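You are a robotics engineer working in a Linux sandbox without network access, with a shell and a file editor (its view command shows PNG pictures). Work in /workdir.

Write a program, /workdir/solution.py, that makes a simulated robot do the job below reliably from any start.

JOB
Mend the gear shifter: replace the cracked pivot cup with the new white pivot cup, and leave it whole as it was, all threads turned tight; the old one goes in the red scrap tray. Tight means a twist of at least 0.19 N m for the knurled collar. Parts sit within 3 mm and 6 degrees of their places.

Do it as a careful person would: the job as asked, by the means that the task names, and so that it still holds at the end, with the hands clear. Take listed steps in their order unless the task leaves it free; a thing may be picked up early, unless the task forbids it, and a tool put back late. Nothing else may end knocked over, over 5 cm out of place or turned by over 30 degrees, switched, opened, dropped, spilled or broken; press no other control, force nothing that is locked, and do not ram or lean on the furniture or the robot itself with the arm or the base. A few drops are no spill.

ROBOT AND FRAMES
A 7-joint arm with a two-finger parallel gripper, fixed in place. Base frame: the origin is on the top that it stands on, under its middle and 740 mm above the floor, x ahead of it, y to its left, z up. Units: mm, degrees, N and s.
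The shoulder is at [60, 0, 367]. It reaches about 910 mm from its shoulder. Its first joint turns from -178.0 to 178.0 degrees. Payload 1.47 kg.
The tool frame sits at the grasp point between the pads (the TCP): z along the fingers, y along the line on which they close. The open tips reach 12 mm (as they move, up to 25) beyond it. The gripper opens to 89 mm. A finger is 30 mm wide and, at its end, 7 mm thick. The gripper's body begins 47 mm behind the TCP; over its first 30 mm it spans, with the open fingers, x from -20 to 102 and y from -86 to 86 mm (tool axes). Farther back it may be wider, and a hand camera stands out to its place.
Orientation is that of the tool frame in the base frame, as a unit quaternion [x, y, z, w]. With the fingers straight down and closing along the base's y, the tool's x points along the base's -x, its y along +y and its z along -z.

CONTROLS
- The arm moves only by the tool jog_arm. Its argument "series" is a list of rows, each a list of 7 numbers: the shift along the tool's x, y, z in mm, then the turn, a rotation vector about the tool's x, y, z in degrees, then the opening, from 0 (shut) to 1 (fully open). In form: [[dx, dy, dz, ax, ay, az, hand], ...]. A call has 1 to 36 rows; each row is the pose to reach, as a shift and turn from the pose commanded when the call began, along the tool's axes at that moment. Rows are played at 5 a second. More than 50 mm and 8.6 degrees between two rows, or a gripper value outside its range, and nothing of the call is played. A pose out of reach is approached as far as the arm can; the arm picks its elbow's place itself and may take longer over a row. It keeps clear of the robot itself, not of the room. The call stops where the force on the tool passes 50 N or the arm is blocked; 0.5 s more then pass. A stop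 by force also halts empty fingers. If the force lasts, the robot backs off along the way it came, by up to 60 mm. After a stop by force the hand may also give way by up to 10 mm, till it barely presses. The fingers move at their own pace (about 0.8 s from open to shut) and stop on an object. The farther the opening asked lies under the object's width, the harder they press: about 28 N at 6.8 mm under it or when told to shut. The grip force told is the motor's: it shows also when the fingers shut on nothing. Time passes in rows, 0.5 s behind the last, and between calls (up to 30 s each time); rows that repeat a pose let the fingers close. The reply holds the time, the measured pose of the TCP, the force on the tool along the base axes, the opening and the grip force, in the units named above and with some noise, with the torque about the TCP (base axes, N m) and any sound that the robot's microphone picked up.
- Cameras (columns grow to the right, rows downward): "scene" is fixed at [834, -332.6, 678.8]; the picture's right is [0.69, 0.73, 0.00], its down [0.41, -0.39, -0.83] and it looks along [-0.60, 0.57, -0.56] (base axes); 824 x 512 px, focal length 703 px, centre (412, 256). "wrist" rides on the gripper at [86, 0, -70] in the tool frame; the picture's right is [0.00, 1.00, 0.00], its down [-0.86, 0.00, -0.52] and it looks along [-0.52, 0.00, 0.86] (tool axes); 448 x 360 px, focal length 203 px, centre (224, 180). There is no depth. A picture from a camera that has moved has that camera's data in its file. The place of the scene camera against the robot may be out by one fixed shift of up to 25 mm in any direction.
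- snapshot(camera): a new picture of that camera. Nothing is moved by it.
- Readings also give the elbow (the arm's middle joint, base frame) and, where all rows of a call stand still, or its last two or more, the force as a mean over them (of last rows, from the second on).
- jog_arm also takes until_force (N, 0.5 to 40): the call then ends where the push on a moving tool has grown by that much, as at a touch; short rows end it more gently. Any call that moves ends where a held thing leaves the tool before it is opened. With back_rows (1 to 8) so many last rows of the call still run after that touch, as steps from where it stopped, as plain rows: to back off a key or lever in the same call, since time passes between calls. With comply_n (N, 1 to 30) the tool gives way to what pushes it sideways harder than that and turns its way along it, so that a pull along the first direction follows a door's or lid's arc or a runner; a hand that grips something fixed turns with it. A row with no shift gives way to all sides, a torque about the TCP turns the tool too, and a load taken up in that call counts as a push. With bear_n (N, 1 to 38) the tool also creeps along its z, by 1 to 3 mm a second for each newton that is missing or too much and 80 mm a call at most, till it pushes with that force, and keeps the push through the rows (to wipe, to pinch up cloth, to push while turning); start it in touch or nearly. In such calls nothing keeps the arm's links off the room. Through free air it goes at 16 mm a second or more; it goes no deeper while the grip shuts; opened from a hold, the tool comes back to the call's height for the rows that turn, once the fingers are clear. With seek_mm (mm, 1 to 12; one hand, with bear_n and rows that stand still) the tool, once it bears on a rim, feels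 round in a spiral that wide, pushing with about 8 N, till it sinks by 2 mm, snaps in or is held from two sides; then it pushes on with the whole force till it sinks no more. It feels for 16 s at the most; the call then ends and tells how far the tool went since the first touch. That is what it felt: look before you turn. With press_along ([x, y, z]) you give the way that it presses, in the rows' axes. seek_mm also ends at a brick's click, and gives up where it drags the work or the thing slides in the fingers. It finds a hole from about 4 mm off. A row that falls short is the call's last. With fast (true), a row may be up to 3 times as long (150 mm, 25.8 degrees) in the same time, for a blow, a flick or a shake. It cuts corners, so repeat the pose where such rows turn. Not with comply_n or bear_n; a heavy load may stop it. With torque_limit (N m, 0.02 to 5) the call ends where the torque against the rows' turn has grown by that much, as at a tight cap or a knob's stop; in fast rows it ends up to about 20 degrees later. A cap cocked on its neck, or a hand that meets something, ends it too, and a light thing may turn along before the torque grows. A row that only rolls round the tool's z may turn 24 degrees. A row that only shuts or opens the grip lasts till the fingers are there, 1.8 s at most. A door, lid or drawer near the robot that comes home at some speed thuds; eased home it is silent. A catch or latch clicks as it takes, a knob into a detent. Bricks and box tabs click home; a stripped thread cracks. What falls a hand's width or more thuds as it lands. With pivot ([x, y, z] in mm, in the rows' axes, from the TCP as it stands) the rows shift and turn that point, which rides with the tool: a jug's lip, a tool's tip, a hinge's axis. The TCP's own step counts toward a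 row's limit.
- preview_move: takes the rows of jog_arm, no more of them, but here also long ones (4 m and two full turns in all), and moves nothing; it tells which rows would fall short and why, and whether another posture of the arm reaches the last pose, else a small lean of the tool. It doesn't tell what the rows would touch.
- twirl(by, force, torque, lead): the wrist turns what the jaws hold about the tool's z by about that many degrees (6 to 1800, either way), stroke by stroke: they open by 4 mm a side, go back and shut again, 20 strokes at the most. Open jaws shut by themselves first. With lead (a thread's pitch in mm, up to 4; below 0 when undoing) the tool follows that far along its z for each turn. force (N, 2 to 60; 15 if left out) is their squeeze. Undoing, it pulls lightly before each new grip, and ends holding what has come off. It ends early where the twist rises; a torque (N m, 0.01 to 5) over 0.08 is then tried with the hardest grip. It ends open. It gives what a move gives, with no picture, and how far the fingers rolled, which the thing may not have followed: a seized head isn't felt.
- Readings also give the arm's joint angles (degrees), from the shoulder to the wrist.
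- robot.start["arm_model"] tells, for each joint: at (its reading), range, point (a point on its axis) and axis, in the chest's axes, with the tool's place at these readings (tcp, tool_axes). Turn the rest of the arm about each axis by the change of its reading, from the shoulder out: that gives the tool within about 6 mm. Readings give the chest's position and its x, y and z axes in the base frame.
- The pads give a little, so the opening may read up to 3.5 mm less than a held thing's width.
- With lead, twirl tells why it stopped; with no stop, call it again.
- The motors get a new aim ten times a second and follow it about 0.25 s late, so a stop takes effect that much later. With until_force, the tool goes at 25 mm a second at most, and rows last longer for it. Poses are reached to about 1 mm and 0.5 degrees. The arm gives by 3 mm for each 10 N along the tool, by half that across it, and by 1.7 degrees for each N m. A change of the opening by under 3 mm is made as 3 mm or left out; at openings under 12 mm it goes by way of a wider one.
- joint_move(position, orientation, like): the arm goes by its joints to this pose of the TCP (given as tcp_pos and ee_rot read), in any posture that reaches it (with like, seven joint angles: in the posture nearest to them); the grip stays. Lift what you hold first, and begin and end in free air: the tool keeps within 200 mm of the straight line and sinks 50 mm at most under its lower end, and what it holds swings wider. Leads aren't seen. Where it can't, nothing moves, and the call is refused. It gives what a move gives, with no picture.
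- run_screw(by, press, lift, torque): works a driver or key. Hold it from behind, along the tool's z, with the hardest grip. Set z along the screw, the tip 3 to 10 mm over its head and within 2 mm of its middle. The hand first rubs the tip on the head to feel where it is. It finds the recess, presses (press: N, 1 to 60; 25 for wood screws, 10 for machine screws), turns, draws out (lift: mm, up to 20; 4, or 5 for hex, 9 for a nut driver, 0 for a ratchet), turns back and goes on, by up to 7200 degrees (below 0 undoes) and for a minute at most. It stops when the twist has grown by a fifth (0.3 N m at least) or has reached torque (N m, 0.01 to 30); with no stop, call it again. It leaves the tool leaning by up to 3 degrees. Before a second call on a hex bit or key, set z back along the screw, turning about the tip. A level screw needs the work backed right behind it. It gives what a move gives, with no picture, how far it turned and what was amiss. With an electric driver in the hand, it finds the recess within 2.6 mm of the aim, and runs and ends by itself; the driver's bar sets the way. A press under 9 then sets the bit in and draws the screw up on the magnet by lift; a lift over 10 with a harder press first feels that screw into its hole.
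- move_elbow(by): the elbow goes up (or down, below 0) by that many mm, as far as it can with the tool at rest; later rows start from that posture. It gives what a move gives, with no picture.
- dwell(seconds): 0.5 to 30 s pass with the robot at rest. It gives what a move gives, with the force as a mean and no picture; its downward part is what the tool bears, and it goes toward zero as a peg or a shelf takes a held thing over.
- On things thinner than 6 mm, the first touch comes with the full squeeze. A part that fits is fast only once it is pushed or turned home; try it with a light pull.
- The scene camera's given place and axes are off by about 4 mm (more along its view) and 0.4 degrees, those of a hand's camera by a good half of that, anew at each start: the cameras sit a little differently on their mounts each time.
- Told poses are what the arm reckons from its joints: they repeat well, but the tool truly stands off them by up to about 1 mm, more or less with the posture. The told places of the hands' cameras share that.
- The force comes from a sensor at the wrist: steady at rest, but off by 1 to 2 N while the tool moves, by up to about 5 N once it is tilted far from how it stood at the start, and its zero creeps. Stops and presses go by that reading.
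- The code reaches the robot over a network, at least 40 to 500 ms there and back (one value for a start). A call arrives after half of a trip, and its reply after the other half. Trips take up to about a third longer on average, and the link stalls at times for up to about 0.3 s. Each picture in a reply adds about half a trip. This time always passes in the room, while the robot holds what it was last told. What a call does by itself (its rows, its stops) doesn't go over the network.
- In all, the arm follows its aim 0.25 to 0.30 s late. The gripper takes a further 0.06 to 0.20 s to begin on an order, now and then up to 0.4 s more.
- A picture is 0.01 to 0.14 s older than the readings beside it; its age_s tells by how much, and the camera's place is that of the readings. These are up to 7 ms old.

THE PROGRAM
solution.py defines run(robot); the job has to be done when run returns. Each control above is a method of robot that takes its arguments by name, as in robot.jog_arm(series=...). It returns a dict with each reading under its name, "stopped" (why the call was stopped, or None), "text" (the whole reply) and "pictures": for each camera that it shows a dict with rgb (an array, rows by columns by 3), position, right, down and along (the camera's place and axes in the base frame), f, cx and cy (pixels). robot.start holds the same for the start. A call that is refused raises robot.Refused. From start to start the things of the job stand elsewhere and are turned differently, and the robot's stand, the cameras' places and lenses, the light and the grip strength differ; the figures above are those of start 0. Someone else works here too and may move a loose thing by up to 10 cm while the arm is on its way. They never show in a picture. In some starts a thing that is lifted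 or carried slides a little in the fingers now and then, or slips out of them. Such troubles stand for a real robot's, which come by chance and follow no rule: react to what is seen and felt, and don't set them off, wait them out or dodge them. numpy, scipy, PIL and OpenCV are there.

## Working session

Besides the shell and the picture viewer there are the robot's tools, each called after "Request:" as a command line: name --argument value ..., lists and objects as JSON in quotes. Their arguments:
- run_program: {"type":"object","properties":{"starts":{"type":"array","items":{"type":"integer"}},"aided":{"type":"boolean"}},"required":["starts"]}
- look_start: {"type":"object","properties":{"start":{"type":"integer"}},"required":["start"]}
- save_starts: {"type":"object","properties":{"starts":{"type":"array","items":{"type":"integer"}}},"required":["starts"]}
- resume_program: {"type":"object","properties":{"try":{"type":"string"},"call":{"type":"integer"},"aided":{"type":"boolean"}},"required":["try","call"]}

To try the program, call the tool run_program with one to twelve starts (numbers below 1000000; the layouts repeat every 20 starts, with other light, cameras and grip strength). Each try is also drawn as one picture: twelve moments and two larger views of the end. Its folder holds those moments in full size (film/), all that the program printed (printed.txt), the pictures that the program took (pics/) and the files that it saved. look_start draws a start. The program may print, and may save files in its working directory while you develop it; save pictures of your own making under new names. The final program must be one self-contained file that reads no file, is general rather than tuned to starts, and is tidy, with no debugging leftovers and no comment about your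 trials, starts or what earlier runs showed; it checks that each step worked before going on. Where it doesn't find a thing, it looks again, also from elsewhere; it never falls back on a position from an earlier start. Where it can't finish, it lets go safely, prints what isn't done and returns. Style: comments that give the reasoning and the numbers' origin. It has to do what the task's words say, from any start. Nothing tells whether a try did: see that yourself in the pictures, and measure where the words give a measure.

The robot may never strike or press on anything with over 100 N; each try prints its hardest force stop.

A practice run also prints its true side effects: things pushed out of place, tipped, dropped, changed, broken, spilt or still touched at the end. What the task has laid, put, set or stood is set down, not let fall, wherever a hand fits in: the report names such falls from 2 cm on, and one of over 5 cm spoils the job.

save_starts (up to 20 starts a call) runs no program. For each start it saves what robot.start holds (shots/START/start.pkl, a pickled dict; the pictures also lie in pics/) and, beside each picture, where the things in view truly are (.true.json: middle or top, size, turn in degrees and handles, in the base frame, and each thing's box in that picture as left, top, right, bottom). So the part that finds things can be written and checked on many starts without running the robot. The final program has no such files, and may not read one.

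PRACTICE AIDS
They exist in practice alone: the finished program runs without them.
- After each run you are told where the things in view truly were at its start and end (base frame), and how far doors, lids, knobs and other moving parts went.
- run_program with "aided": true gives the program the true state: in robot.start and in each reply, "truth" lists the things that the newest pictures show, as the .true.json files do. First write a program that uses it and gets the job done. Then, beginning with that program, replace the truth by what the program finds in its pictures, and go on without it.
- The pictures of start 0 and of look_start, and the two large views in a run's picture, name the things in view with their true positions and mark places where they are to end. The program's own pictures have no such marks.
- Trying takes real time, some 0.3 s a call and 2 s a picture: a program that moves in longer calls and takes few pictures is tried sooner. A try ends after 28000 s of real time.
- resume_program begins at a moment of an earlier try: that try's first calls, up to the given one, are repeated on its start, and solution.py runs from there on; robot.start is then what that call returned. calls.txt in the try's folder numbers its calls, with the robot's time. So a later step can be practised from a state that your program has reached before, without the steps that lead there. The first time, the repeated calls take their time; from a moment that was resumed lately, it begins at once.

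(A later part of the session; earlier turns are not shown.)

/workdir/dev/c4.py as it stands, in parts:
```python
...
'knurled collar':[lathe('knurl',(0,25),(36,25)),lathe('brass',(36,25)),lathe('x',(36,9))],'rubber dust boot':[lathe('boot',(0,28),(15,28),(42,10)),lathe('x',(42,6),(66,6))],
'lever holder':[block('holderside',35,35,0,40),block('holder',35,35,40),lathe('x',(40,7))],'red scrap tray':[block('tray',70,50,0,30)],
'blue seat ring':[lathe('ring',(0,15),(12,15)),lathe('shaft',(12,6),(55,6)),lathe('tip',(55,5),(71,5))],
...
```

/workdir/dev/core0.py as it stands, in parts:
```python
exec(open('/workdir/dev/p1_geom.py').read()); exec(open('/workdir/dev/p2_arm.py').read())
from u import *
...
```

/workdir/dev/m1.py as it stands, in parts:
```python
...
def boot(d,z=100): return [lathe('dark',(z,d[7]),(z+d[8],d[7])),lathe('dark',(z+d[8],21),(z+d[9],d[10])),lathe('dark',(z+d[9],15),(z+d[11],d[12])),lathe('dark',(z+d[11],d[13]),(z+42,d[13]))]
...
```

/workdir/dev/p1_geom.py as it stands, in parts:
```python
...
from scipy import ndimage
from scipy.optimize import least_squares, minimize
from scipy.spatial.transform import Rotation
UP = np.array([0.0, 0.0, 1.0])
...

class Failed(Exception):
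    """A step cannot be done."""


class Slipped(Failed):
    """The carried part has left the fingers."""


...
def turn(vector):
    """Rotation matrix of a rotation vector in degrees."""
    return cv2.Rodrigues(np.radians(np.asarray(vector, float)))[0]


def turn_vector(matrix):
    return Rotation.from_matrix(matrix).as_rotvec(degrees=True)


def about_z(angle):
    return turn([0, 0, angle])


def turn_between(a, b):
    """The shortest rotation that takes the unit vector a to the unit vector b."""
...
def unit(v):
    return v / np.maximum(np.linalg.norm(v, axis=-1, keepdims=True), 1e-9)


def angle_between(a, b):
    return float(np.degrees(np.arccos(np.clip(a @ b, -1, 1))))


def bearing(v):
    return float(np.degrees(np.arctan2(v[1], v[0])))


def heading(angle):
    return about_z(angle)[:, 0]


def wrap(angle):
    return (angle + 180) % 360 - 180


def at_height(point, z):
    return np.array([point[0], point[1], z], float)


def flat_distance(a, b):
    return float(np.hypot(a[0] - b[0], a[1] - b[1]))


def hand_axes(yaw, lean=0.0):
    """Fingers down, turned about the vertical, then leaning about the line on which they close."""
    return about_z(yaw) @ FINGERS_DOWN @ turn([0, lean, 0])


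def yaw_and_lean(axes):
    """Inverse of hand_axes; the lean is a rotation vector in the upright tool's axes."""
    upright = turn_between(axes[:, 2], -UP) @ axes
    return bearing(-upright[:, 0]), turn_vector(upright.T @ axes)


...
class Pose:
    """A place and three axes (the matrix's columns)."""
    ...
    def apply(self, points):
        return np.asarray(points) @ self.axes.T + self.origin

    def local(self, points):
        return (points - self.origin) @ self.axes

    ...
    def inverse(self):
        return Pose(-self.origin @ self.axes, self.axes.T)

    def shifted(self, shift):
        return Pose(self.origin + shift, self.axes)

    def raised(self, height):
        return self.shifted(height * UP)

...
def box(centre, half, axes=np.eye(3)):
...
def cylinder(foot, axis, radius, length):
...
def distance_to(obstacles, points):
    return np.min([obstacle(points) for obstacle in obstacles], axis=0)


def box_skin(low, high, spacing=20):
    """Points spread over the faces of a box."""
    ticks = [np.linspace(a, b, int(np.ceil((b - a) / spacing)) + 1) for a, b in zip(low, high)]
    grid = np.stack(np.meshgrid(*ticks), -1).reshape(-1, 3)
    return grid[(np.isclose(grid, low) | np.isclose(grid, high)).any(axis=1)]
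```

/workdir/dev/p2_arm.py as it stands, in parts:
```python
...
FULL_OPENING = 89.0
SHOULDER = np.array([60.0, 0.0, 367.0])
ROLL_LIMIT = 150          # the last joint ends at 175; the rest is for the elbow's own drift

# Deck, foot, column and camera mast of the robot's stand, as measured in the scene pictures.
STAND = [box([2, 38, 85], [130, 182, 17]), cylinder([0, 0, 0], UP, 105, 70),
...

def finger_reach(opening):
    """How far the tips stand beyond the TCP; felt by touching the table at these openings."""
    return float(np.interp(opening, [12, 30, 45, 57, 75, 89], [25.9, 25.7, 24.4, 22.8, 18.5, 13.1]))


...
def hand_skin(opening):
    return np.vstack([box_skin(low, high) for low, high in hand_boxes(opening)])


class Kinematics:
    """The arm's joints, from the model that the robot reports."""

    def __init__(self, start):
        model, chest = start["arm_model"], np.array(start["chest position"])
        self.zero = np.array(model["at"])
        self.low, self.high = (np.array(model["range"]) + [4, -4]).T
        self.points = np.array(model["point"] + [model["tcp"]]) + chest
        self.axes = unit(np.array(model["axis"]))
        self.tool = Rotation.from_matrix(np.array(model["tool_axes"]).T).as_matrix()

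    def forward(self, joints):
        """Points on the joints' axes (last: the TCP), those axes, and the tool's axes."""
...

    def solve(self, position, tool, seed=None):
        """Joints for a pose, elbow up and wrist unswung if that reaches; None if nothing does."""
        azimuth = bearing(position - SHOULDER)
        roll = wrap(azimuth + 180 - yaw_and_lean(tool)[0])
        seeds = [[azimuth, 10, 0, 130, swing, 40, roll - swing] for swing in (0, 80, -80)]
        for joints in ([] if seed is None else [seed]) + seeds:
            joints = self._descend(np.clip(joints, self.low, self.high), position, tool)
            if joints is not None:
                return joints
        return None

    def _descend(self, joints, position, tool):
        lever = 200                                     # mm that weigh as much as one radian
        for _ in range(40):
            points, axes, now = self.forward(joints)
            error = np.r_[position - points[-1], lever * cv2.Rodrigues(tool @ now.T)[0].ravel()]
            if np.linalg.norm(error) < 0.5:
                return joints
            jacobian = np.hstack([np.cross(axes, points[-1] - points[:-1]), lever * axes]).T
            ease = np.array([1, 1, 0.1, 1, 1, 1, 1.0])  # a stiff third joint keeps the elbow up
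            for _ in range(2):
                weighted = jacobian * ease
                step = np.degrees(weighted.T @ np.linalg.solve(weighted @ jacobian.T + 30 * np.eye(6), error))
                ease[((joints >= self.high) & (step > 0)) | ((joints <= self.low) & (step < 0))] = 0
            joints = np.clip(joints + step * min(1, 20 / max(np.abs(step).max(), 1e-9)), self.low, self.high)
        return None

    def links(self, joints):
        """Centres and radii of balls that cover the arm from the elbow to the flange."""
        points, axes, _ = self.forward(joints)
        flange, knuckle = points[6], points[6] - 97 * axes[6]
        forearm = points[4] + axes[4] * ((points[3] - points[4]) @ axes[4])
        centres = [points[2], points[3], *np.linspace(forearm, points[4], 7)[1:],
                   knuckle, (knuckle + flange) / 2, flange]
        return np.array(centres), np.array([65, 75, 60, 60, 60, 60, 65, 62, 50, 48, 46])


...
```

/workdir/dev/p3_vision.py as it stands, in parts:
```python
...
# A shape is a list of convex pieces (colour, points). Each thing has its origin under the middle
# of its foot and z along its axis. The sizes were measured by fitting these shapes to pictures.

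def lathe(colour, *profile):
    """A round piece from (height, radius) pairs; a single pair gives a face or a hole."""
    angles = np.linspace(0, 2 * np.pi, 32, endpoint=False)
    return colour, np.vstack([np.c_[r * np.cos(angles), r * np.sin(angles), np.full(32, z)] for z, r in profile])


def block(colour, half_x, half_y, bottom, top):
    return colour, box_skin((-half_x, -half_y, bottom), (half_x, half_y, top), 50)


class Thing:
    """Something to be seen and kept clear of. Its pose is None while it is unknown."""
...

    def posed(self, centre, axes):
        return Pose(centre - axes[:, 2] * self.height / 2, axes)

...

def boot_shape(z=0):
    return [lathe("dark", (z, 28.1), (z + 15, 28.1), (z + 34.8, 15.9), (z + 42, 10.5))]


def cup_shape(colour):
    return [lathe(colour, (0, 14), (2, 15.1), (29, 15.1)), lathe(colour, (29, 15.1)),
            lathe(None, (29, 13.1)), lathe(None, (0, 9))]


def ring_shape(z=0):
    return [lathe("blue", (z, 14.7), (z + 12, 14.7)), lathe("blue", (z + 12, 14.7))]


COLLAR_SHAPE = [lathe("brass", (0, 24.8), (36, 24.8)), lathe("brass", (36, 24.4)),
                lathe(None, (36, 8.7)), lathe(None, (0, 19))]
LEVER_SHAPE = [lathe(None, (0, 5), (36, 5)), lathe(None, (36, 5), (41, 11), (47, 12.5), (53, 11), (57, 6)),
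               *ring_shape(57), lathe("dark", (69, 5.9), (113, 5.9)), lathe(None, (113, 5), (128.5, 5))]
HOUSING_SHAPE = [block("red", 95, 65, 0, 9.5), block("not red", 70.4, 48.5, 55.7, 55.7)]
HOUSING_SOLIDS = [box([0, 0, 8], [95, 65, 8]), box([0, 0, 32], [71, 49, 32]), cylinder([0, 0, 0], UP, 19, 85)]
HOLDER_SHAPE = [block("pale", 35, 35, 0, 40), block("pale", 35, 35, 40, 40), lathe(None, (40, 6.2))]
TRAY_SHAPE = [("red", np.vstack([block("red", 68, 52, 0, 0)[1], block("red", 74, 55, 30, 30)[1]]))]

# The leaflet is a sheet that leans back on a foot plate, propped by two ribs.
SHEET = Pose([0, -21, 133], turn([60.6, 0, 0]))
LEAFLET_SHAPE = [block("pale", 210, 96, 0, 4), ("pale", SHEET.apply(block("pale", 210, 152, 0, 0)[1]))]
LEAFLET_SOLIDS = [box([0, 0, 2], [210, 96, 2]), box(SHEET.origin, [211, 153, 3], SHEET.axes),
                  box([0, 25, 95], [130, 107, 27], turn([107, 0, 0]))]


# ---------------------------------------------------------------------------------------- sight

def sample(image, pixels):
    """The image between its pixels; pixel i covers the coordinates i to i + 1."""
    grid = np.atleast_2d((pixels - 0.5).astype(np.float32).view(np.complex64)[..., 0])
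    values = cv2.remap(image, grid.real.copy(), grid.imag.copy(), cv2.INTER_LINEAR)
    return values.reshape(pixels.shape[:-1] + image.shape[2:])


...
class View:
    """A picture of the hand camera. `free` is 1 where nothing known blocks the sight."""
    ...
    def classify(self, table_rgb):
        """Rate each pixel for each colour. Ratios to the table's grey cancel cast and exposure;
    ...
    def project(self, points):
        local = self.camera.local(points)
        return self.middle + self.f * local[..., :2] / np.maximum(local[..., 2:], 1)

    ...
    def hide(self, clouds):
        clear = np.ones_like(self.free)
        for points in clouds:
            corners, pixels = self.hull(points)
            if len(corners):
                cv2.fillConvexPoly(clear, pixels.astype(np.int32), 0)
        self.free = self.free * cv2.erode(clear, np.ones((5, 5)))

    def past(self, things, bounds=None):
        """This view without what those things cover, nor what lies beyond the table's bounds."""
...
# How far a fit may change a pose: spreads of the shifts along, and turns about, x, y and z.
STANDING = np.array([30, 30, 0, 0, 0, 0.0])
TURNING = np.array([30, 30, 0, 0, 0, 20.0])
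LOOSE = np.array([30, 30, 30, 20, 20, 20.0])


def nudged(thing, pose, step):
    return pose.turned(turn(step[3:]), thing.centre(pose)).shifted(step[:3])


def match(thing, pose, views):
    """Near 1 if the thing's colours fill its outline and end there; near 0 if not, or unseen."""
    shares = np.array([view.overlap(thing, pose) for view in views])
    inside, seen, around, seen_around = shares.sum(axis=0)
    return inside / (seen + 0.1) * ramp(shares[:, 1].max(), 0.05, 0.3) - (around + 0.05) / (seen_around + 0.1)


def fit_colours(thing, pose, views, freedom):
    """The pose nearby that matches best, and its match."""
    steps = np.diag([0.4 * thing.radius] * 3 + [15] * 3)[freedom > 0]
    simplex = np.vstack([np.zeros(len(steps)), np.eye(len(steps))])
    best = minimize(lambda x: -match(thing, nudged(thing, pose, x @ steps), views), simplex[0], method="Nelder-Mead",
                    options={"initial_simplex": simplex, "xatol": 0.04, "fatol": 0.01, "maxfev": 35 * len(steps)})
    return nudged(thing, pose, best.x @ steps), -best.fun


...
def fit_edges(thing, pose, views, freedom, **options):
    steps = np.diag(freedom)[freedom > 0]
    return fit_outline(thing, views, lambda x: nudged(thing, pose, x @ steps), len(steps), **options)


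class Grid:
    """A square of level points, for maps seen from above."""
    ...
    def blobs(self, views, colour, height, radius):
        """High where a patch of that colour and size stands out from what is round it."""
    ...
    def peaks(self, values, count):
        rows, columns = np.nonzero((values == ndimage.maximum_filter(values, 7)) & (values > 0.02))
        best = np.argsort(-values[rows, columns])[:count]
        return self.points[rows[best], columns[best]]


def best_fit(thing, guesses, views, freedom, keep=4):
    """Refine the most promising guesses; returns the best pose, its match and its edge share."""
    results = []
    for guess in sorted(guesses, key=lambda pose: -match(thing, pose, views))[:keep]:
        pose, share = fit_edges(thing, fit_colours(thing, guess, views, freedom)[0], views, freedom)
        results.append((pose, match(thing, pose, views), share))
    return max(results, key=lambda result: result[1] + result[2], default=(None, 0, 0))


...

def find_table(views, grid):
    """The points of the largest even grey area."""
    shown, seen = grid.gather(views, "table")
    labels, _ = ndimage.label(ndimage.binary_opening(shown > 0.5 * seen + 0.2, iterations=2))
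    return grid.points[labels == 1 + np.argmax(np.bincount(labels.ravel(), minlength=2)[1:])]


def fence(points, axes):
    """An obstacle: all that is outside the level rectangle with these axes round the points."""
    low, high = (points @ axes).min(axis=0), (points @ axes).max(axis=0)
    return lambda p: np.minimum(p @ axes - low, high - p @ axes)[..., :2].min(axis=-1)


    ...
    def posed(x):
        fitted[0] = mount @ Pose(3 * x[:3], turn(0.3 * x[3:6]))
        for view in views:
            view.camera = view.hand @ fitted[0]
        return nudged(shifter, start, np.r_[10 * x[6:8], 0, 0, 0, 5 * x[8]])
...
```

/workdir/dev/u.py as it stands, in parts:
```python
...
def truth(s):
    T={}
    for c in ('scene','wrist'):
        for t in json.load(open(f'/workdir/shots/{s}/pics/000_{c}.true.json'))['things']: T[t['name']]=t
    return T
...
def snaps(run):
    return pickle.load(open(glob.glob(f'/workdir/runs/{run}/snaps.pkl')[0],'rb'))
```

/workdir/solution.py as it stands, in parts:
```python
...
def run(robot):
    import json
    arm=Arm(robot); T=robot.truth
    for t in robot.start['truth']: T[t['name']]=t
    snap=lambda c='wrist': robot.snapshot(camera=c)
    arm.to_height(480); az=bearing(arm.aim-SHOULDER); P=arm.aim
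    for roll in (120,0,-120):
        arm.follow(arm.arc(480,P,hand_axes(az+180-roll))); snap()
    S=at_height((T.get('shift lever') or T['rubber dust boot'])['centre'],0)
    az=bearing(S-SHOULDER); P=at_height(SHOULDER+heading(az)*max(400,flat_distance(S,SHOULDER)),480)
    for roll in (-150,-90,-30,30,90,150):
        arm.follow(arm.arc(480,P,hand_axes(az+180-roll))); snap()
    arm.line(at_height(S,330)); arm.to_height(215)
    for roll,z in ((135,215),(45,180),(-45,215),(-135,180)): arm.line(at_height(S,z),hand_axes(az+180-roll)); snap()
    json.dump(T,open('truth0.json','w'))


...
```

```bash
cd /workdir/dev; mkdir -p old && cp p1_geom.py p2_arm.py p3_vision.py old/
python3 - <<'E'
import re
s=open('p1_geom.py').read()
s=s.replace("from scipy.optimize import least_squares, minimize","from scipy.optimize import minimize")
s=s.replace('''class Failed(Exception):
    """A step cannot be done."""


class Slipped(Failed):
    """The carried part has left the fingers."""
''','''class Failed(Exception):
    """An attempt at a step went wrong; the message says how."""
''')
s=s.replace('''def box_skin(''','''def table_top(points):
    return points[..., 2]


def box_skin(''')
open('p1_geom.py','w').write(s)

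s=open('p2_arm.py').read()
s="\n\n"+s.lstrip("\n")
a=s.index("# Deck, foot"); b=s.index("def finger_reach")
s=s[:a].rstrip("\n")+"\n\n\n"+s[b:]
s=s.replace("ROLL_LIMIT = 150          # the last joint ends at 175; the rest is for the elbow's own drift",
            "ROLLS = range(-150, 151, 15)    # the last joint ends at 175; the rest is for the elbow's own drift")
s=s.replace('''class Kinematics:''','''def hand_pose(place, roll, lean=0.0):
    """The roll is the hand's yaw against the arm's plane, counted like the last joint."""
    return Pose(place, hand_axes(bearing(place - SHOULDER) + 180 - roll, lean))


def roll_of(pose):
    return wrap(bearing(pose.origin - SHOULDER) + 180 - yaw_and_lean(pose.axes)[0])


def overhead(pose, height):
    """That pose at another height, drawn in toward the shoulder where the arm would be too short.
    By the arm's model the wrist is 275 behind the TCP and gets 725 from the shoulder."""
    pose = Pose(at_height(pose.origin, height), pose.axes)
    wrist = pose.apply([0, 0, -275]) - SHOULDER
    excess = np.hypot(*wrist[:2]) - np.sqrt(max(705 ** 2 - wrist[2] ** 2, 0))
    return pose.shifted(-max(excess, 0) * heading(bearing(wrist)))


def fractions(rows):
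    count = max(int(np.ceil(rows)), 1)
    return np.arange(1, count + 1) / count


def between(start, end, step=30.0):
    """Poses on a straight way, at most `step` mm and 8 degrees (one row) apart."""
    shift, rotation = end.origin - start.origin, turn_vector(start.axes.T @ end.axes)
    return [Pose(start.origin + k * shift, start.axes @ turn(k * rotation))
            for k in fractions(max(np.linalg.norm(shift) / step, np.linalg.norm(rotation) / 8))]


def through(stations):
    return [pose for start, end in zip(stations, stations[1:]) for pose in between(start, end)]


class Kinematics:''')
a=s.index("    def solve("); b=s.index("    def _descend")
s=s[:a]+'''    def solve(self, pose):
        """Joints for a pose, elbow up and wrist unswung if that reaches; None if nothing does."""
        azimuth, roll = bearing(pose.origin - SHOULDER), roll_of(pose)
        for swing in (0, 80, -80):
            seed = np.clip([azimuth, 10, 0, 130, swing, 40, roll - swing], self.low, self.high)
            joints = self._descend(seed, pose.origin, pose.axes)
            if joints is not None and abs(joints[4]) < 120:     # a jog can't flip the wrist over
                return joints
        return None

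'''+s[b:]
a=s.index("    def links("); 
s=s[:a]+'''    def forearm(self, joints):
        """Centres and radii of balls that cover the forearm and the wrist; the elbow stays high."""
        points, axes, _ = self.forward(joints)
        centres = np.vstack([points[4] - np.outer([180, 120, 60, 0], axes[4]),
                             points[6] - np.outer([97, 48, 0], axes[6])])
        return centres, np.array([60, 60, 65, 62, 50, 48, 46])


class Arm:
    """The controls. `pose` is measured; `aim` is the commanded pose, from which a jog's rows start."""

    def __init__(self, robot):
        self.robot = robot
        self.held_width = None
        self._read(robot.start)
        self.aim, self.opening = self.pose, self.width

    def _read(self, reply):
        self.pose = Pose(reply["tcp_pos"], Rotation.from_quat(reply["ee_rot"]).as_matrix())
        self.height = self.pose.origin[2]
        self.last_joint = reply["joint angles"][6]
        self.twist = reply["wrist_torque"][2]
        self.width, self.squeeze = reply["grip_width"], reply["grip_force"]
        return reply["stopped"] or ""

    def _check_hold(self):
        """Emptied fingers either fall shut or reach their opening and stop pressing."""
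        if self.held_width is not None and (self.width < 0.5 * self.held_width or self.squeeze < 1):
            self.held_width = None
            raise Failed("the part slipped out of the fingers")

    def _play(self, poses, **options):
        rows, rotation, start = [], np.zeros(3), self.aim
        for pose in poses:
            short = turn_vector(start.axes.T @ pose.axes)
            rotation = min(short, short - 360 * unit(short), key=lambda r: np.linalg.norm(r - rotation))
            rows.append(np.r_[start.local(pose.origin), rotation, self.opening / FULL_OPENING].tolist())
        stopped = self._read(self.robot.jog_arm(series=rows, **options))
        self.aim = poses[-1]
        if "row's line" in stopped:
            way = unit(self.aim.origin - start.origin)
            self.aim = self.aim.shifted(way * ((self.pose.origin - self.aim.origin) @ way))
        astray = (np.linalg.norm(self.aim.origin - self.pose.origin) > 6
                  or np.linalg.norm(turn_vector(self.aim.axes.T @ self.pose.axes)) > 4)
        felt = "asked" in stopped or "bear_n" in options
        if astray or "bear_n" in options or "measured one" in stopped:
            self.aim = self.pose
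        if (stopped or astray) and not felt:
            self.rest()
            raise Failed(f"the arm fell short ({stopped or 'out of reach'})")
        self._check_hold()
        return felt

    def follow(self, poses, **options):
        """Go through poses a row apart. True if a touch or twist that was asked for ended it."""
        return any(self._play(poses[first:first + 36], **options) for first in range(0, len(poses), 36))

    def line(self, pose, step=30.0, **options):
        return self.follow(between(self.aim, pose, step), **options)

    def to_height(self, z, **options):
        return self.line(self.aim.raised(z - self.aim.origin[2]), **options)

    def roll(self):
        return self.last_joint + wrap(roll_of(self.aim) - self.last_joint)

    def roll_to(self, roll, lead=0.0, **options):
        """Turn about the fingers (clockwise for a growing roll), advancing `lead` mm a turn."""
        angle = roll - self.roll()
        return self.follow([self.aim @ Pose([0, 0, lead * k * angle / 360], about_z(k * angle))
                            for k in fractions(abs(angle) / 20)], **options)

    def set_posture(self, joints):
        """Undo the elbow's drift; this also makes the commanded pose exactly known."""
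        try:
            reply = self.robot.joint_move(position=self.aim.origin.tolist(), like=joints.tolist(),
                                          orientation=Rotation.from_matrix(self.aim.axes).as_quat().tolist())
        except self.robot.Refused:
            return
        if self._read(reply):
            self.aim = self.pose
            self.rest()
            raise Failed(f"the arm fell short ({reply['stopped']})")
        self._check_hold()

    def set_opening(self, opening):
        self.held_width = None
        self.opening = opening
        self._play([self.aim] * 2)

    def grip(self, width, opening=0.0):
        """Shut the fingers; true if they stopped on something of about that width."""
        self.set_opening(opening)
        if abs(self.width - width) < 7 and self.squeeze > 1:    # pads and rubber give a few mm
            self.held_width = self.width
        return self.held_width is not None

    def rest(self, seconds=1.0):
        self._read(self.robot.dwell(seconds=seconds))
        self._check_hold()
'''
open('p2_arm.py','w').write(s)

s=open('p3_vision.py').read()
a=s.index("    def posed(self"); b=s.index("def boot_shape")
s=s[:a]+'''    def top(self):
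        return self.pose.apply(self.points)[:, 2].max()

    def attitudes(self):
        """Some of the ways in which it may be turned, close enough together for a fit to start."""
        return [about_z(yaw) for yaw in range(0, self.symmetry, 30)]

    def resting(self, place, axes):
        """Its pose when it rests on that place, turned like that."""
        lowest = (self.points @ axes[2]).min()
        return Pose(place - at_height(axes[:, 2] * self.height / 2, lowest), axes)

    def __call__(self, points):
        return distance_to(self.solids, self.pose.local(points))


class Part(Thing):
    """A round piece of the shifter. Built in, its foot is at the height `seat` and its lowest
    `sunk` mm are hidden. The pads take it `pinch` above its foot, where it is `width` wide."""

    def __init__(self, name, colour, shape, seat, pinch, width, sunk=0, shut=0.0, solids=None):
        super().__init__(name, colour, shape, solids=solids)
        self.seat, self.pinch, self.width, self.sunk = seat, pinch, width, sunk
        self.shut, self.opening = shut, width + 20

    def attitudes(self):
        return [np.eye(3), turn([180, 0, 0])] + [about_z(yaw) @ turn([90, 0, 0]) for yaw in range(0, 360, 45)]

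    def built_in(self):
        """What shows of it in the shifter."""
        shape = [(colour, np.maximum(points, [-np.inf, -np.inf, self.sunk]))
                 for colour, points in self.shape if points[:, 2].max() > self.sunk]
        return Thing(self.name, self.colour, shape)


'''+s[b:]
s=s.replace('''def ring_shape(z=0):
    return [lathe("blue", (z, 14.7), (z + 12, 14.7)), lathe("blue", (z + 12, 14.7))]


''','')
s=s.replace('''LEVER_SHAPE = [lathe(None, (0, 5), (36, 5)), lathe(None, (36, 5), (41, 11), (47, 12.5), (53, 11), (57, 6)),
               *ring_shape(57), lathe("dark", (69, 5.9), (113, 5.9)), lathe(None, (113, 5), (128.5, 5))]
''','''
# The lever: stem, ball, the blue seat ring that rides on the ball, shaft and threaded end.
LEVER_SHAPE = [lathe(None, (0, 5), (36, 5)), lathe(None, (36, 5), (41, 11), (47, 12.5), (53, 11), (57, 6)),
               lathe("blue", (57, 14.7), (69, 14.7)), lathe("blue", (69, 14.7)),
               lathe("dark", (69, 5.9), (113, 5.9)), lathe(None, (113, 5), (128.5, 5))]
LEVER_SOLIDS = [cylinder([0, 0, 0], UP, 6, 128.5), cylinder([0, 0, 36], UP, 15, 33)]

''')
s=s.replace('''block("red", 74, 55, 30, 30)[1]]))]
''','''block("red", 74, 55, 30, 30)[1]]))]
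TRAY_SOLIDS = [box(np.multiply(centre, [side, side, 1]), half) for side in (1, -1)
               for centre, half in (([71, 0, 15], [3, 55, 15]), ([0, 53, 15], [74, 2, 15]))]
''')
s=s.replace('''turn([107, 0, 0]))]
''','''turn([107, 0, 0]))]

# The robot's own deck, foot, column and mast.
DECK = box([2, 38, 85], [130, 182, 17])
FOOT = lathe(None, (0, 105), (70, 105))
STAND_SOLIDS = [DECK, cylinder([0, 0, 0], UP, 105, 70), cylinder([60, 0, 100], UP, 65, 330),
                cylinder([-75, 165, 100], UP, 45, 800)]
STAND_SHAPE = [(None, box_skin((-130, -146, 68), (134, 230, 102), 50)), FOOT,
               (None, box_skin((0, -60, 100), (120, 60, 430), 50)),
               (None, box_skin((-105, 135, 100), (-45, 195, 700), 50))]
''')
s=s.replace('''STANDING = np.array([30, 30, 0, 0, 0, 0.0])
TURNING = np.array([30, 30, 0, 0, 0, 20.0])
LOOSE = np.array([30, 30, 30, 20, 20, 20.0])
''','''SLIDING = np.array([30, 30, 0, 0, 0, 0.0])
RISING = np.array([0, 0, 30, 0, 0, 0.0])
TURNING = np.array([0, 0, 0, 0, 0, 20.0])
TIPPING = np.array([0, 0, 0, 20, 20, 0.0])
''')
a=s.index("def best_fit"); b=s.index("def find_table")
s=s[:a]+'''def rated(thing, pose, views, freedom):
    """The pose after a fit to the edges, and how well colours and edges then agree (0 to 1)."""
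    pose, share = fit_edges(thing, pose, views, freedom)
    return pose, 0.4 * match(thing, pose, views) + 0.6 * share


def best_fit(thing, guesses, views, freedom, keep=4):
    """Refine the most promising guesses; returns the best pose and its rating. Colours draw a
    guess in from farther off, but a good guess is safer with the edges alone."""
    results = []
    for guess in sorted(guesses, key=lambda pose: -match(thing, pose, views))[:keep]:
        spins = not thing.symmetry and abs(guess.axis[2]) > 0.999
        free = freedom * (TURNING == 0) if spins else freedom
        results += [rated(thing, pose, views, free) for pose in (guess, fit_colours(thing, guess, views, free))]
    return max(results, key=lambda result: result[1], default=(None, 0))


'''+s[b:]
s=s.replace('''    """The pose nearby that matches best, and its match."""''','''    """The pose nearby that matches best."""''').replace("return nudged(thing, pose, best.x @ steps), -best.fun","return nudged(thing, pose, best.x @ steps)")
s=s.replace('''    """The points of the largest even grey area."""''','''    """Which points of the grid make up the largest even grey area."""''').replace("return grid.points[labels == 1 + np.argmax(np.bincount(labels.ravel(), minlength=2)[1:])]","return labels == 1 + np.argmax(np.bincount(labels.ravel(), minlength=2)[1:])")
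open('p3_vision.py','w').write(s)
E
cat > p4_place.py <<'E'


# -------------------------------------------------------------------------------- the workplace

SURVEY_HEIGHT = 480       # the hand is far above everything here, and the arm still reaches 590 out
SURE = 0.47               # fits of a thing that is there rate 0.55 to 0.9, those of other things below 0.4


def roomiest(options, gap_of):
    """Of (cost, option) pairs, the cheapest once a price for narrow gaps is added."""
    def price(gap):
        return 300 / min(gap, 35) if gap > 2 else np.inf

    best, lowest = None, np.inf
    for cost, option in sorted(options, key=lambda pair: pair[0]):
        if cost + price(np.inf) >= lowest:
            break
        cost += price(gap_of(option))
        if cost < lowest:
            best, lowest = option, cost
    if best is None:
        raise Failed("the hand has no room there")
    return best


class Workplace:
    """What is known of the room, and how the hand gets about in it and looks at it."""

    def __init__(self, robot):
        self.robot, self.arm, self.kinematics = robot, Arm(robot), Kinematics(robot.start)
        picture = robot.start["pictures"]["wrist"]
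        axes = Rotation.from_matrix(np.c_[picture["right"], picture["down"], picture["along"]]).as_matrix()
        self.mount = self.arm.pose.inverse() @ Pose(picture["position"], axes)

        self.stand = Thing("robot's stand", None, STAND_SHAPE, solids=STAND_SOLIDS)
        self.stand.pose = Pose([0, 0, 0])
        self.housing = Thing("shifter", "red", HOUSING_SHAPE, 180, HOUSING_SOLIDS)
        self.leaflet = Thing("leaflet", "pale", LEAFLET_SHAPE, 360, LEAFLET_SOLIDS)
        self.tray = Thing("scrap tray", "red", TRAY_SHAPE, 180, TRAY_SOLIDS)
        self.holder = Thing("lever holder", "pale", HOLDER_SHAPE, 90)
        # The pinches keep the palm above the lever's top and the fingertips above the neck.
        # The boot is hollow rubber, so the fingers close on it by 6 mm only.
        self.boot = Part("dust boot", "dark", boot_shape(), seat=100, pinch=6, width=57, shut=51)
        self.collar = Part("collar", "brass", COLLAR_SHAPE, seat=76, pinch=27, width=50)
        self.lever = Part("lever", "blue", LEVER_SHAPE, seat=37.5, pinch=85, width=12, sunk=57, solids=LEVER_SOLIDS)
        self.old_cup = Part("cracked cup", "brown", cup_shape("brown"), seat=66, pinch=25, width=30, sunk=19)
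        self.new_cup = Part("white cup", "pale", cup_shape("pale"), seat=66, pinch=25, width=30, sunk=19)
        self.things = [self.stand, self.housing, self.leaflet, self.tray, self.holder,
                       self.boot, self.collar, self.lever, self.old_cup, self.new_cup]

        self.held = self.grip = None            # the carried part, and its pose in the tool's axes
        self.table_rgb = self.table_edge = None
        self.walls, self.bare = [], np.zeros((0, 3))

    def known(self, but=()):
        return [thing for thing in self.things if thing.pose and thing is not self.held and thing not in but]

    def pile(self, place):
        """The things that stand on or in one another at that place."""
        return [thing for thing in self.known() if flat_distance(thing.pose.origin, place) < 15]

    def on_shifter(self, part):
        return flat_distance(part.pose.origin, self.housing.pose.origin) < 0.1 and part is not self.held

    # ---- getting about

    def clearance(self, poses, but=()):
        """The least gap that hand, load and forearm leave at these poses; 0 if one is out of reach."""
        obstacles = self.known(but) + self.walls
        skin = hand_skin(self.held.opening if self.held else self.arm.opening)
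        body = skin[skin[:, 2] < 0]
        if self.held:
            skin = np.vstack([skin, self.grip.apply(self.held.points[::4])])
        gap = min(distance_to(obstacles, np.vstack([pose.apply(skin) for pose in poses])).min(),
                  min(table_top(pose.apply(body)).min() for pose in poses))
        obstacles = self.known([self.stand]) + self.walls + [DECK, table_top]   # it minds its column itself
        for pose in poses[::3]:
            joints = self.kinematics.solve(pose) if gap > 0 else None
            if joints is None:
                return 0
            centres, radii = self.kinematics.forearm(joints)
            gap = min(gap, (distance_to(obstacles, centres) - radii).min())
        return gap

    def choose(self, options, but=()):
        """The best of (cost, hand pose) pairs that can be reached from above."""
        def way_up(pose):
            heights = np.arange(pose.origin[2] + 90, 400, 30)
            return [pose.raised(rise) for rise in (0, 20, 40, 60)] + [overhead(pose, z) for z in heights]
        return roomiest(options, lambda pose: self.clearance(way_up(pose), but))

    def level_way(self, target, height, bulge):
        """Poses from over the hand to over the target, bowed sideways; the wrist never passes its end."""
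        start, end = overhead(self.arm.aim, height), overhead(target, height)
        chord = end.origin - start.origin
        first = np.r_[self.arm.roll(), yaw_and_lean(start.axes)[1]]
        change = np.r_[roll_of(end), yaw_and_lean(end.axes)[1]] - first
        stations = [start]
        for k in fractions(max((np.linalg.norm(chord) + 2 * abs(bulge)) / 58, np.linalg.norm(change) / 30)):
            roll, *lean = first + k * change
            place = start.origin + k * chord + bulge * np.sin(np.pi * k) * unit(np.cross(UP, chord))
            stations.append(hand_pose(place, roll) @ Pose([0, 0, 0], turn(lean)))
        return through(stations)

    def travel(self, target):
        """Go up, across and down to a pose in free air."""
        def climb(pose, height):
            rise = height - self.arm.aim.origin[2]
            return [overhead(pose, height - (1 - k) * rise) for k in fractions(abs(rise) / 55)]

        lowest = max(self.arm.aim.origin[2], target.origin[2])
        ways = [((height - lowest + abs(bulge)) / 40, (height, bulge)) for bulge in (0, 100, -100, 200, -200)
                for height in np.arange(lowest, max(lowest, SURVEY_HEIGHT) + 1, 35)]
        height, bulge = roomiest(ways, lambda way: self.clearance(self.level_way(target, *way)[::-1]))
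        if height > self.arm.aim.origin[2] + 1:
            self.arm.follow(through([self.arm.aim] + climb(self.arm.aim, height)))
        self.arm.follow(through([self.arm.aim] + self.level_way(target, height, bulge)))
        self.arm.set_posture(self.kinematics.solve(self.arm.aim))
        if np.linalg.norm(self.arm.aim.origin - target.origin) > 0.1:
            self.arm.follow(through([self.arm.aim] + climb(target, target.origin[2])[:-1] + [target]))

    # ---- looking

    def look(self):
        view = View(self.robot.snapshot(camera="wrist")["pictures"]["wrist"], self.arm.pose, self.mount, self.arm.width)
        if self.held:
            view.hide([(self.arm.pose @ self.grip).apply(points) for _, points in self.held.shape])
        view.classify(np.median(view.rgb, axis=(0, 1)) if self.table_rgb is None else self.table_rgb)
        return view

    def panorama(self, place, count=3):
        """Pictures all round from high above a place, or from as near to that as the arm gets."""
        radius = np.clip(flat_distance(place, SHOULDER), 280, 580)
        place = at_height(SHOULDER + radius * heading(bearing(place - SHOULDER)), SURVEY_HEIGHT)
        rolls = ((np.arange(count) + 0.5) * 360 / count - 180) * (-1 if self.arm.roll() > 0 else 1)
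        self.travel(hand_pose(place, rolls[0]))
        views = [self.look()]
        for roll in rolls[1:]:
            self.arm.line(hand_pose(place, roll))
            views.append(self.look())
        return views

    def close_ups(self, place):
        """Pictures of a place from three sides, from as near as the hand has room."""
        inward = unit(at_height(self.housing.pose.origin - place, 0))
        views = []
        for roll in (100, 0, -100) if self.arm.roll() > 0 else (-100, 0, 100):
            self.travel(self.choose([(rise / 8 + aside / 8 + abs(more) / 10,
                                      hand_pose(place + rise * UP + aside * inward, roll + more))
                                     for rise in (110, 160, 240, 360) for aside in (0, 60, 120, 200)
                                     for more in (0, 35, -35)]))
            views.append(self.look())
        return views

    def lookouts(self, first):
        """That place, and then others spread over the table but well away from its walls."""
        places = [first]
        for place in sorted(self.bare, key=lambda p: flat_distance(p, first)):
            if (self.table_edge(place) > 150 and 280 < flat_distance(place, SHOULDER) < 580
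                    and min(flat_distance(place, other) for other in places) > 220):
                places.append(place)
        return places

    def look_alikes(self, thing):
        """The leaflet shows pictures of all the parts; the robot is both dark and pale."""
        return [other for other in self.known([thing])
                if other in (self.stand, self.leaflet) or other.colour == thing.colour]

    def sight(self, thing):
        """Take one picture. If the thing is about where it should be, update its pose and say so."""
        views = [self.look().past(self.look_alikes(thing))]
        if self.on_shifter(thing):
            seated = Pose(at_height(thing.pose.origin, thing.seat))
            pose, rating = best_fit(thing.built_in(), [seated, seated.raised(8)], views, RISING)
            if abs(pose.origin[2] - thing.seat) < 2.5:
                pose = seated
        else:
            pose, rating = best_fit(thing, [thing.pose], views, SLIDING + TURNING * (thing is not self.lever))
        if rating > SURE:
            thing.pose = pose
        return rating > SURE

    def recognise(self, thing, views, grid, levels=(0,), freedom=SLIDING + TURNING, keep=4):
        """The likeliest pose of the thing over that grid, resting at one of these heights."""
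        places = [at_height(peak, level) for level in levels for peak in
                  grid.peaks(grid.blobs(views, thing.colour, level + min(thing.height / 2, thing.radius), thing.radius), 6)
                  if self.table_edge(peak) > -30]
        guesses = [thing.resting(place, axes) for place in places for axes in thing.attitudes()]
        return best_fit(thing, guesses, views, freedom, keep)

    def inspect(self, thing, place):
        """Measure from close by how a thing stands, leans or lies at about that place."""
        views = [view.past(self.look_alikes(thing)) for view in self.close_ups(place)]
        if isinstance(thing, Part):
            pose, rating = self.recognise(thing, views, Grid(place, 100, 2.5), (0, 50), SLIDING + TURNING + RISING, 10)
            if pose:
                tipped, better = rated(thing, pose, views, SLIDING + TURNING + RISING + TIPPING)
                if better > rating + 0.03:
                    pose, rating = tipped, better
        else:
            pose, rating = self.recognise(thing, views, Grid(place, 150, 5))
        if rating > SURE:
            thing.pose = pose
        return rating > SURE

    def search(self, thing):
        """Find a thing that has fallen or been moved: first where it last was, then all over."""
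        last = thing.centre()
        if self.inspect(thing, last):
            return
        for place in self.lookouts(last):
            views = [view.past(self.look_alikes(thing), self.table_edge) for view in self.panorama(place)]
            pose, _ = self.recognise(thing, views, Grid(place, 500, 5))
            if pose and self.inspect(thing, thing.centre(pose)):
                return
        raise Failed(f"the {thing.name} is nowhere to be seen")

    # ---- the first look round

    def map_table(self, views):
        """The table's edge, and the places on it that are bare for 45 mm all round."""
        grid = Grid(views[0].hand.origin, 800, 5)
        table = find_table([view.past([self.stand]) for view in views], grid)
        self.bare = grid.points[::4, ::4][grid.spacing * ndimage.distance_transform_edt(table)[::4, ::4] > 45]
        self.table = np.vstack([grid.points[table], FOOT[1]])
        self.table_axes = about_z(cv2.minAreaRect(self.table[:, :2].astype(np.float32))[2])
        self.table_edge = fence(self.table, self.table_axes)

    def spot_shifter(self, shifter, views):
        """It shows as a dark knob above a red plate. The bare table round it gives the grey."""
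        views = [view.past([self.stand]) for view in views]
        grid = Grid(views[0].hand.origin, 600, 5)
        places = grid.peaks(np.sqrt(grid.blobs(views, "dark", 120, 28) * grid.blobs(views, "red", 5, 110)), 4)
        guesses = [shifter.resting(place, axes) for place in places for axes in shifter.attitudes()]
        shifter.pose, rating = best_fit(shifter, guesses, views, SLIDING + TURNING)
        if rating > SURE:
            ring = shifter.pose.apply(lathe(None, (0, 135), (0, 150))[1])
            samples = [sample(view.rgb, view.project(ring))[sample(view.free, view.project(ring)) > 0.99] for view in views]
            self.table_rgb = np.median(np.vstack(samples), axis=0)
        return rating > SURE

    def find_shifter(self, shifter):
        self.arm.line(overhead(self.arm.aim, SURVEY_HEIGHT))
        views = self.panorama(self.arm.aim.origin)
        self.map_table(views)
        if not (self.spot_shifter(shifter, views)
                or any(self.spot_shifter(shifter, self.panorama(place, 6)) for place in self.lookouts(self.arm.aim.origin))):
            raise Failed("the shifter is nowhere to be seen")

    def find(self, thing, views):
        """Find a thing in these pictures, or else in more of them, which are added to the list."""
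        middle = self.housing.pose.origin
        for place in self.lookouts(middle):
            if place is not middle:
                views += self.panorama(place)
            pose, rating = self.recognise(thing, [view.past(self.known(), self.table_edge) for view in views],
                                          Grid(middle, 800, 5))
            if rating > SURE:
                thing.pose = pose
                return True
        return False

    def survey(self):
        """Find everything, and measure the shifter's axis to within half a millimetre."""
        shifter = Thing("shifter", "red", HOUSING_SHAPE + boot_shape(self.boot.seat), 180)
        self.find_shifter(shifter)
        outward = heading(bearing(shifter.pose.origin - SHOULDER))      # farther out, the deck hides less
        views = self.panorama(SHOULDER + max(flat_distance(shifter.pose.origin, SHOULDER), 400) * outward, 6)
        if not self.spot_shifter(shifter, views):
            raise Failed("the shifter is not where it first seemed to be")
        self.housing.pose = shifter.pose
        self.map_table(views)
        if not self.find(self.leaflet, views):
            raise Failed("the leaflet, which the arm must keep clear of, is nowhere to be seen")
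        # Any side of the table may be a wall, but for the one from which the leaflet is read.
        self.walls = [fence(np.vstack([self.table, self.leaflet.pose.apply([0, -1000, 0])]), self.table_axes)]

        close = []
        for roll, height in ((135, 215), (45, 190), (-45, 215), (-135, 190)):
            move = self.arm.line if close else self.travel
            move(hand_pose(at_height(shifter.pose.origin, height), roll))
            close.append(self.look())
        mount, share = calibrate(shifter, close, self.mount)
        if share < 0.5:
            raise Failed("the shifter does not look as it should")
        self.mount, self.housing.pose = mount, shifter.pose
        for part in (self.old_cup, self.lever, self.collar, self.boot):
            part.pose = Pose(at_height(shifter.pose.origin, part.seat))
        for view in views:
            view.camera = view.hand @ mount
        self.leaflet.pose, _ = rated(self.leaflet, self.leaflet.pose, [view.past(self.known([self.leaflet])) for view in views], SLIDING + TURNING)
        for thing in (self.tray, self.holder, self.new_cup):
            if not self.find(thing, views) and thing is not self.holder:
                raise Failed(f"the {thing.name} is nowhere to be seen")
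E
cat > p5_job.py <<'E'


# -------------------------------------------------------------------------------------- the job

PAD = 20                  # the pads take a part this far beyond the TCP, 5 mm from their tips
LEANS = (0, 15, -15, 25, -25, 33, -33, 45, 55)      # below -35 the camera would meet the table
LEAD = 1.5                # the collar's thread: mm a turn, and four turns long
STROKE = 128              # the hand turns the collar between this roll and its opposite
TIGHT = 0.3               # N m: half as much again as asked for; the pads slip at about 0.4
ATTEMPTS = 5


class Job(Workplace):
    """Each step can be begun again from wherever a failed attempt has left its part."""

    # ---- taking a part

    def grasps(self, part, leans):
        """(cost, hand pose) pairs that close across the part, however it stands or lies."""
        axis, tilt = part.pose.axis, np.eye(3)
        if abs(axis[2]) > 0.9:
            tilt = turn_between(UP, axis * np.sign(axis[2]))
            pinch = part.pose.apply([0, 0, part.pinch if axis[2] > 0 else min(part.pinch, part.height - part.pinch)])
            yaws = bearing(pinch - SHOULDER) + 180 - np.array(ROLLS)
        else:
            pinch = part.pose.apply([0, 0, max(part.pinch, 18)])    # leaves the tips room to stand it up
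            yaws = bearing(axis) + np.array([0, 180])
        for yaw in yaws:
            for lean in leans:
                axes = tilt @ hand_axes(yaw, lean)
                hand = Pose(pinch - PAD * axes[:, 2], axes)
                hand = hand.raised(max(2 - hand.apply(hand_skin(part.width))[:, 2].min(), 0))
                righting = self.righting_lean(hand.inverse() @ part.pose)
                awkward = abs(righting) / 5 + 10 * (abs(righting) > 1) + 2 * max(righting - 60, -35 - righting, 0)
                if abs(roll_of(hand)) < 160:
                    yield abs(roll_of(hand)) / 15 + awkward, hand

    @staticmethod
    def righting_lean(grip):
        """The lean of the hand at which a part that is held like this is upright."""
        return float(np.degrees(np.arctan2(grip.axis[0], -grip.axis[2])))

    def hover(self, hand, pile):
        """That hand pose, raised until fingers and load are well above the pile."""
        lowest = hand.apply(self.grip.apply(self.held.points) if self.held else hand_skin(0))[:, 2].min()
        return hand.raised(max([thing.top() + 25 - lowest for thing in pile] + [60]))

    def pick(self, part, leans=LEANS):
        """Close the fingers on a part. It may be moved until the last moment, so it is looked at
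        from above and once more between the open fingers."""
        arm = self.arm
        for _ in range(ATTEMPTS):
            arm.set_opening(part.opening)
            planned, pile = part.centre(), self.pile(part.pose.origin)
            hand = self.choose(self.grasps(part, leans), pile)
            self.travel(self.hover(hand, pile))
            if not self.sight(part):
                self.search(part)
                continue
            shift = part.centre() - planned
            if np.linalg.norm(shift) > 8:
                continue
            hand, planned = hand.shifted(shift), part.centre()
            above = self.hover(hand, pile)
            arm.line(above)
            if not arm.line(hand, step=5, until_force=4) and self.sight(part):
                shift = part.centre() - planned
                if np.linalg.norm(shift) < 4:
                    arm.line(hand.shifted(shift))
                    if arm.grip(part.width, part.shut):
                        self.grip = arm.aim.inverse() @ part.pose
                        return
                    arm.set_opening(part.opening)
            arm.line(above)
        raise Failed(f"the {part.name} could not be gripped")

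    def take(self, part, leans=LEANS):
        """Pick a part and lift it clear of what it sits in or on."""
        self.pick(part, leans)
        if part is self.collar and self.on_shifter(part):
            self.unscrew()
        self.held = part
        if self.arm.line(self.hover(self.arm.aim, self.pile(part.pose.origin)), step=5, until_force=15):
            self.held = None
            raise Failed(f"the {part.name} is stuck")

    def take_straight(self, part):
        """Hold a part along the fingers. One that has fallen over, or stands where only a leaning
        hand fits, is first stood up in the open."""
        for _ in range(ATTEMPTS):
            self.take(part)
            if abs(self.righting_lean(self.grip)) < 3:
                return
            self.park()
        raise Failed(f"the {part.name} could not be stood up")

    # ---- putting it down

    def placing(self, spots, lean=None, rolls=ROLLS, but=()):
        """The hand pose that rests the held part on the best of these (cost, place) pairs."""
        lean = self.righting_lean(self.grip) if lean is None else lean
        return self.choose([(cost + abs(roll) / 15,
                             self.held.resting(spot, hand_pose(spot, roll, lean).axes @ self.grip.axes) @ self.grip.inverse())
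                            for cost, spot in spots for roll in rolls], but)

    def lower(self, hand, slack=9, seek=False):
        """Let the held part down until it bears. A part that has slid in the fingers bears some
        5 mm early; one that bears more than `slack` early has caught on something."""
        arm, depth = self.arm, hand.origin[2]
        arm.line(hand.raised(arm.aim.origin[2] - depth))
        arm.to_height(depth - 6, step=2.5, until_force=4)
        if seek and arm.height > depth + slack:
            arm.follow([arm.aim] * 3, bear_n=8, seek_mm=6)
            if arm.height > depth + 3:
                arm.to_height(depth - 6, step=2, until_force=4)
        if arm.height > depth + slack:
            raise Failed(f"the {self.held.name} caught on its way down")

    def let_go(self, part, pose):
        """Open, draw back, and see that the part has stayed in that pose."""
        self.arm.set_opening(part.opening)
        self.held, part.pose = None, pose
        self.arm.line(self.hover(self.arm.aim, self.pile(pose.origin)), step=12)
        if not self.sight(part):
            self.search(part)

    def free_spots(self):
        """A few (cost, place) pairs on the bare table: roomy, in easy reach and near the shifter."""
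        reach = np.linalg.norm((self.bare - SHOULDER)[:, :2], axis=1)
        spots = self.bare[(reach > 320) & (reach < 620)]
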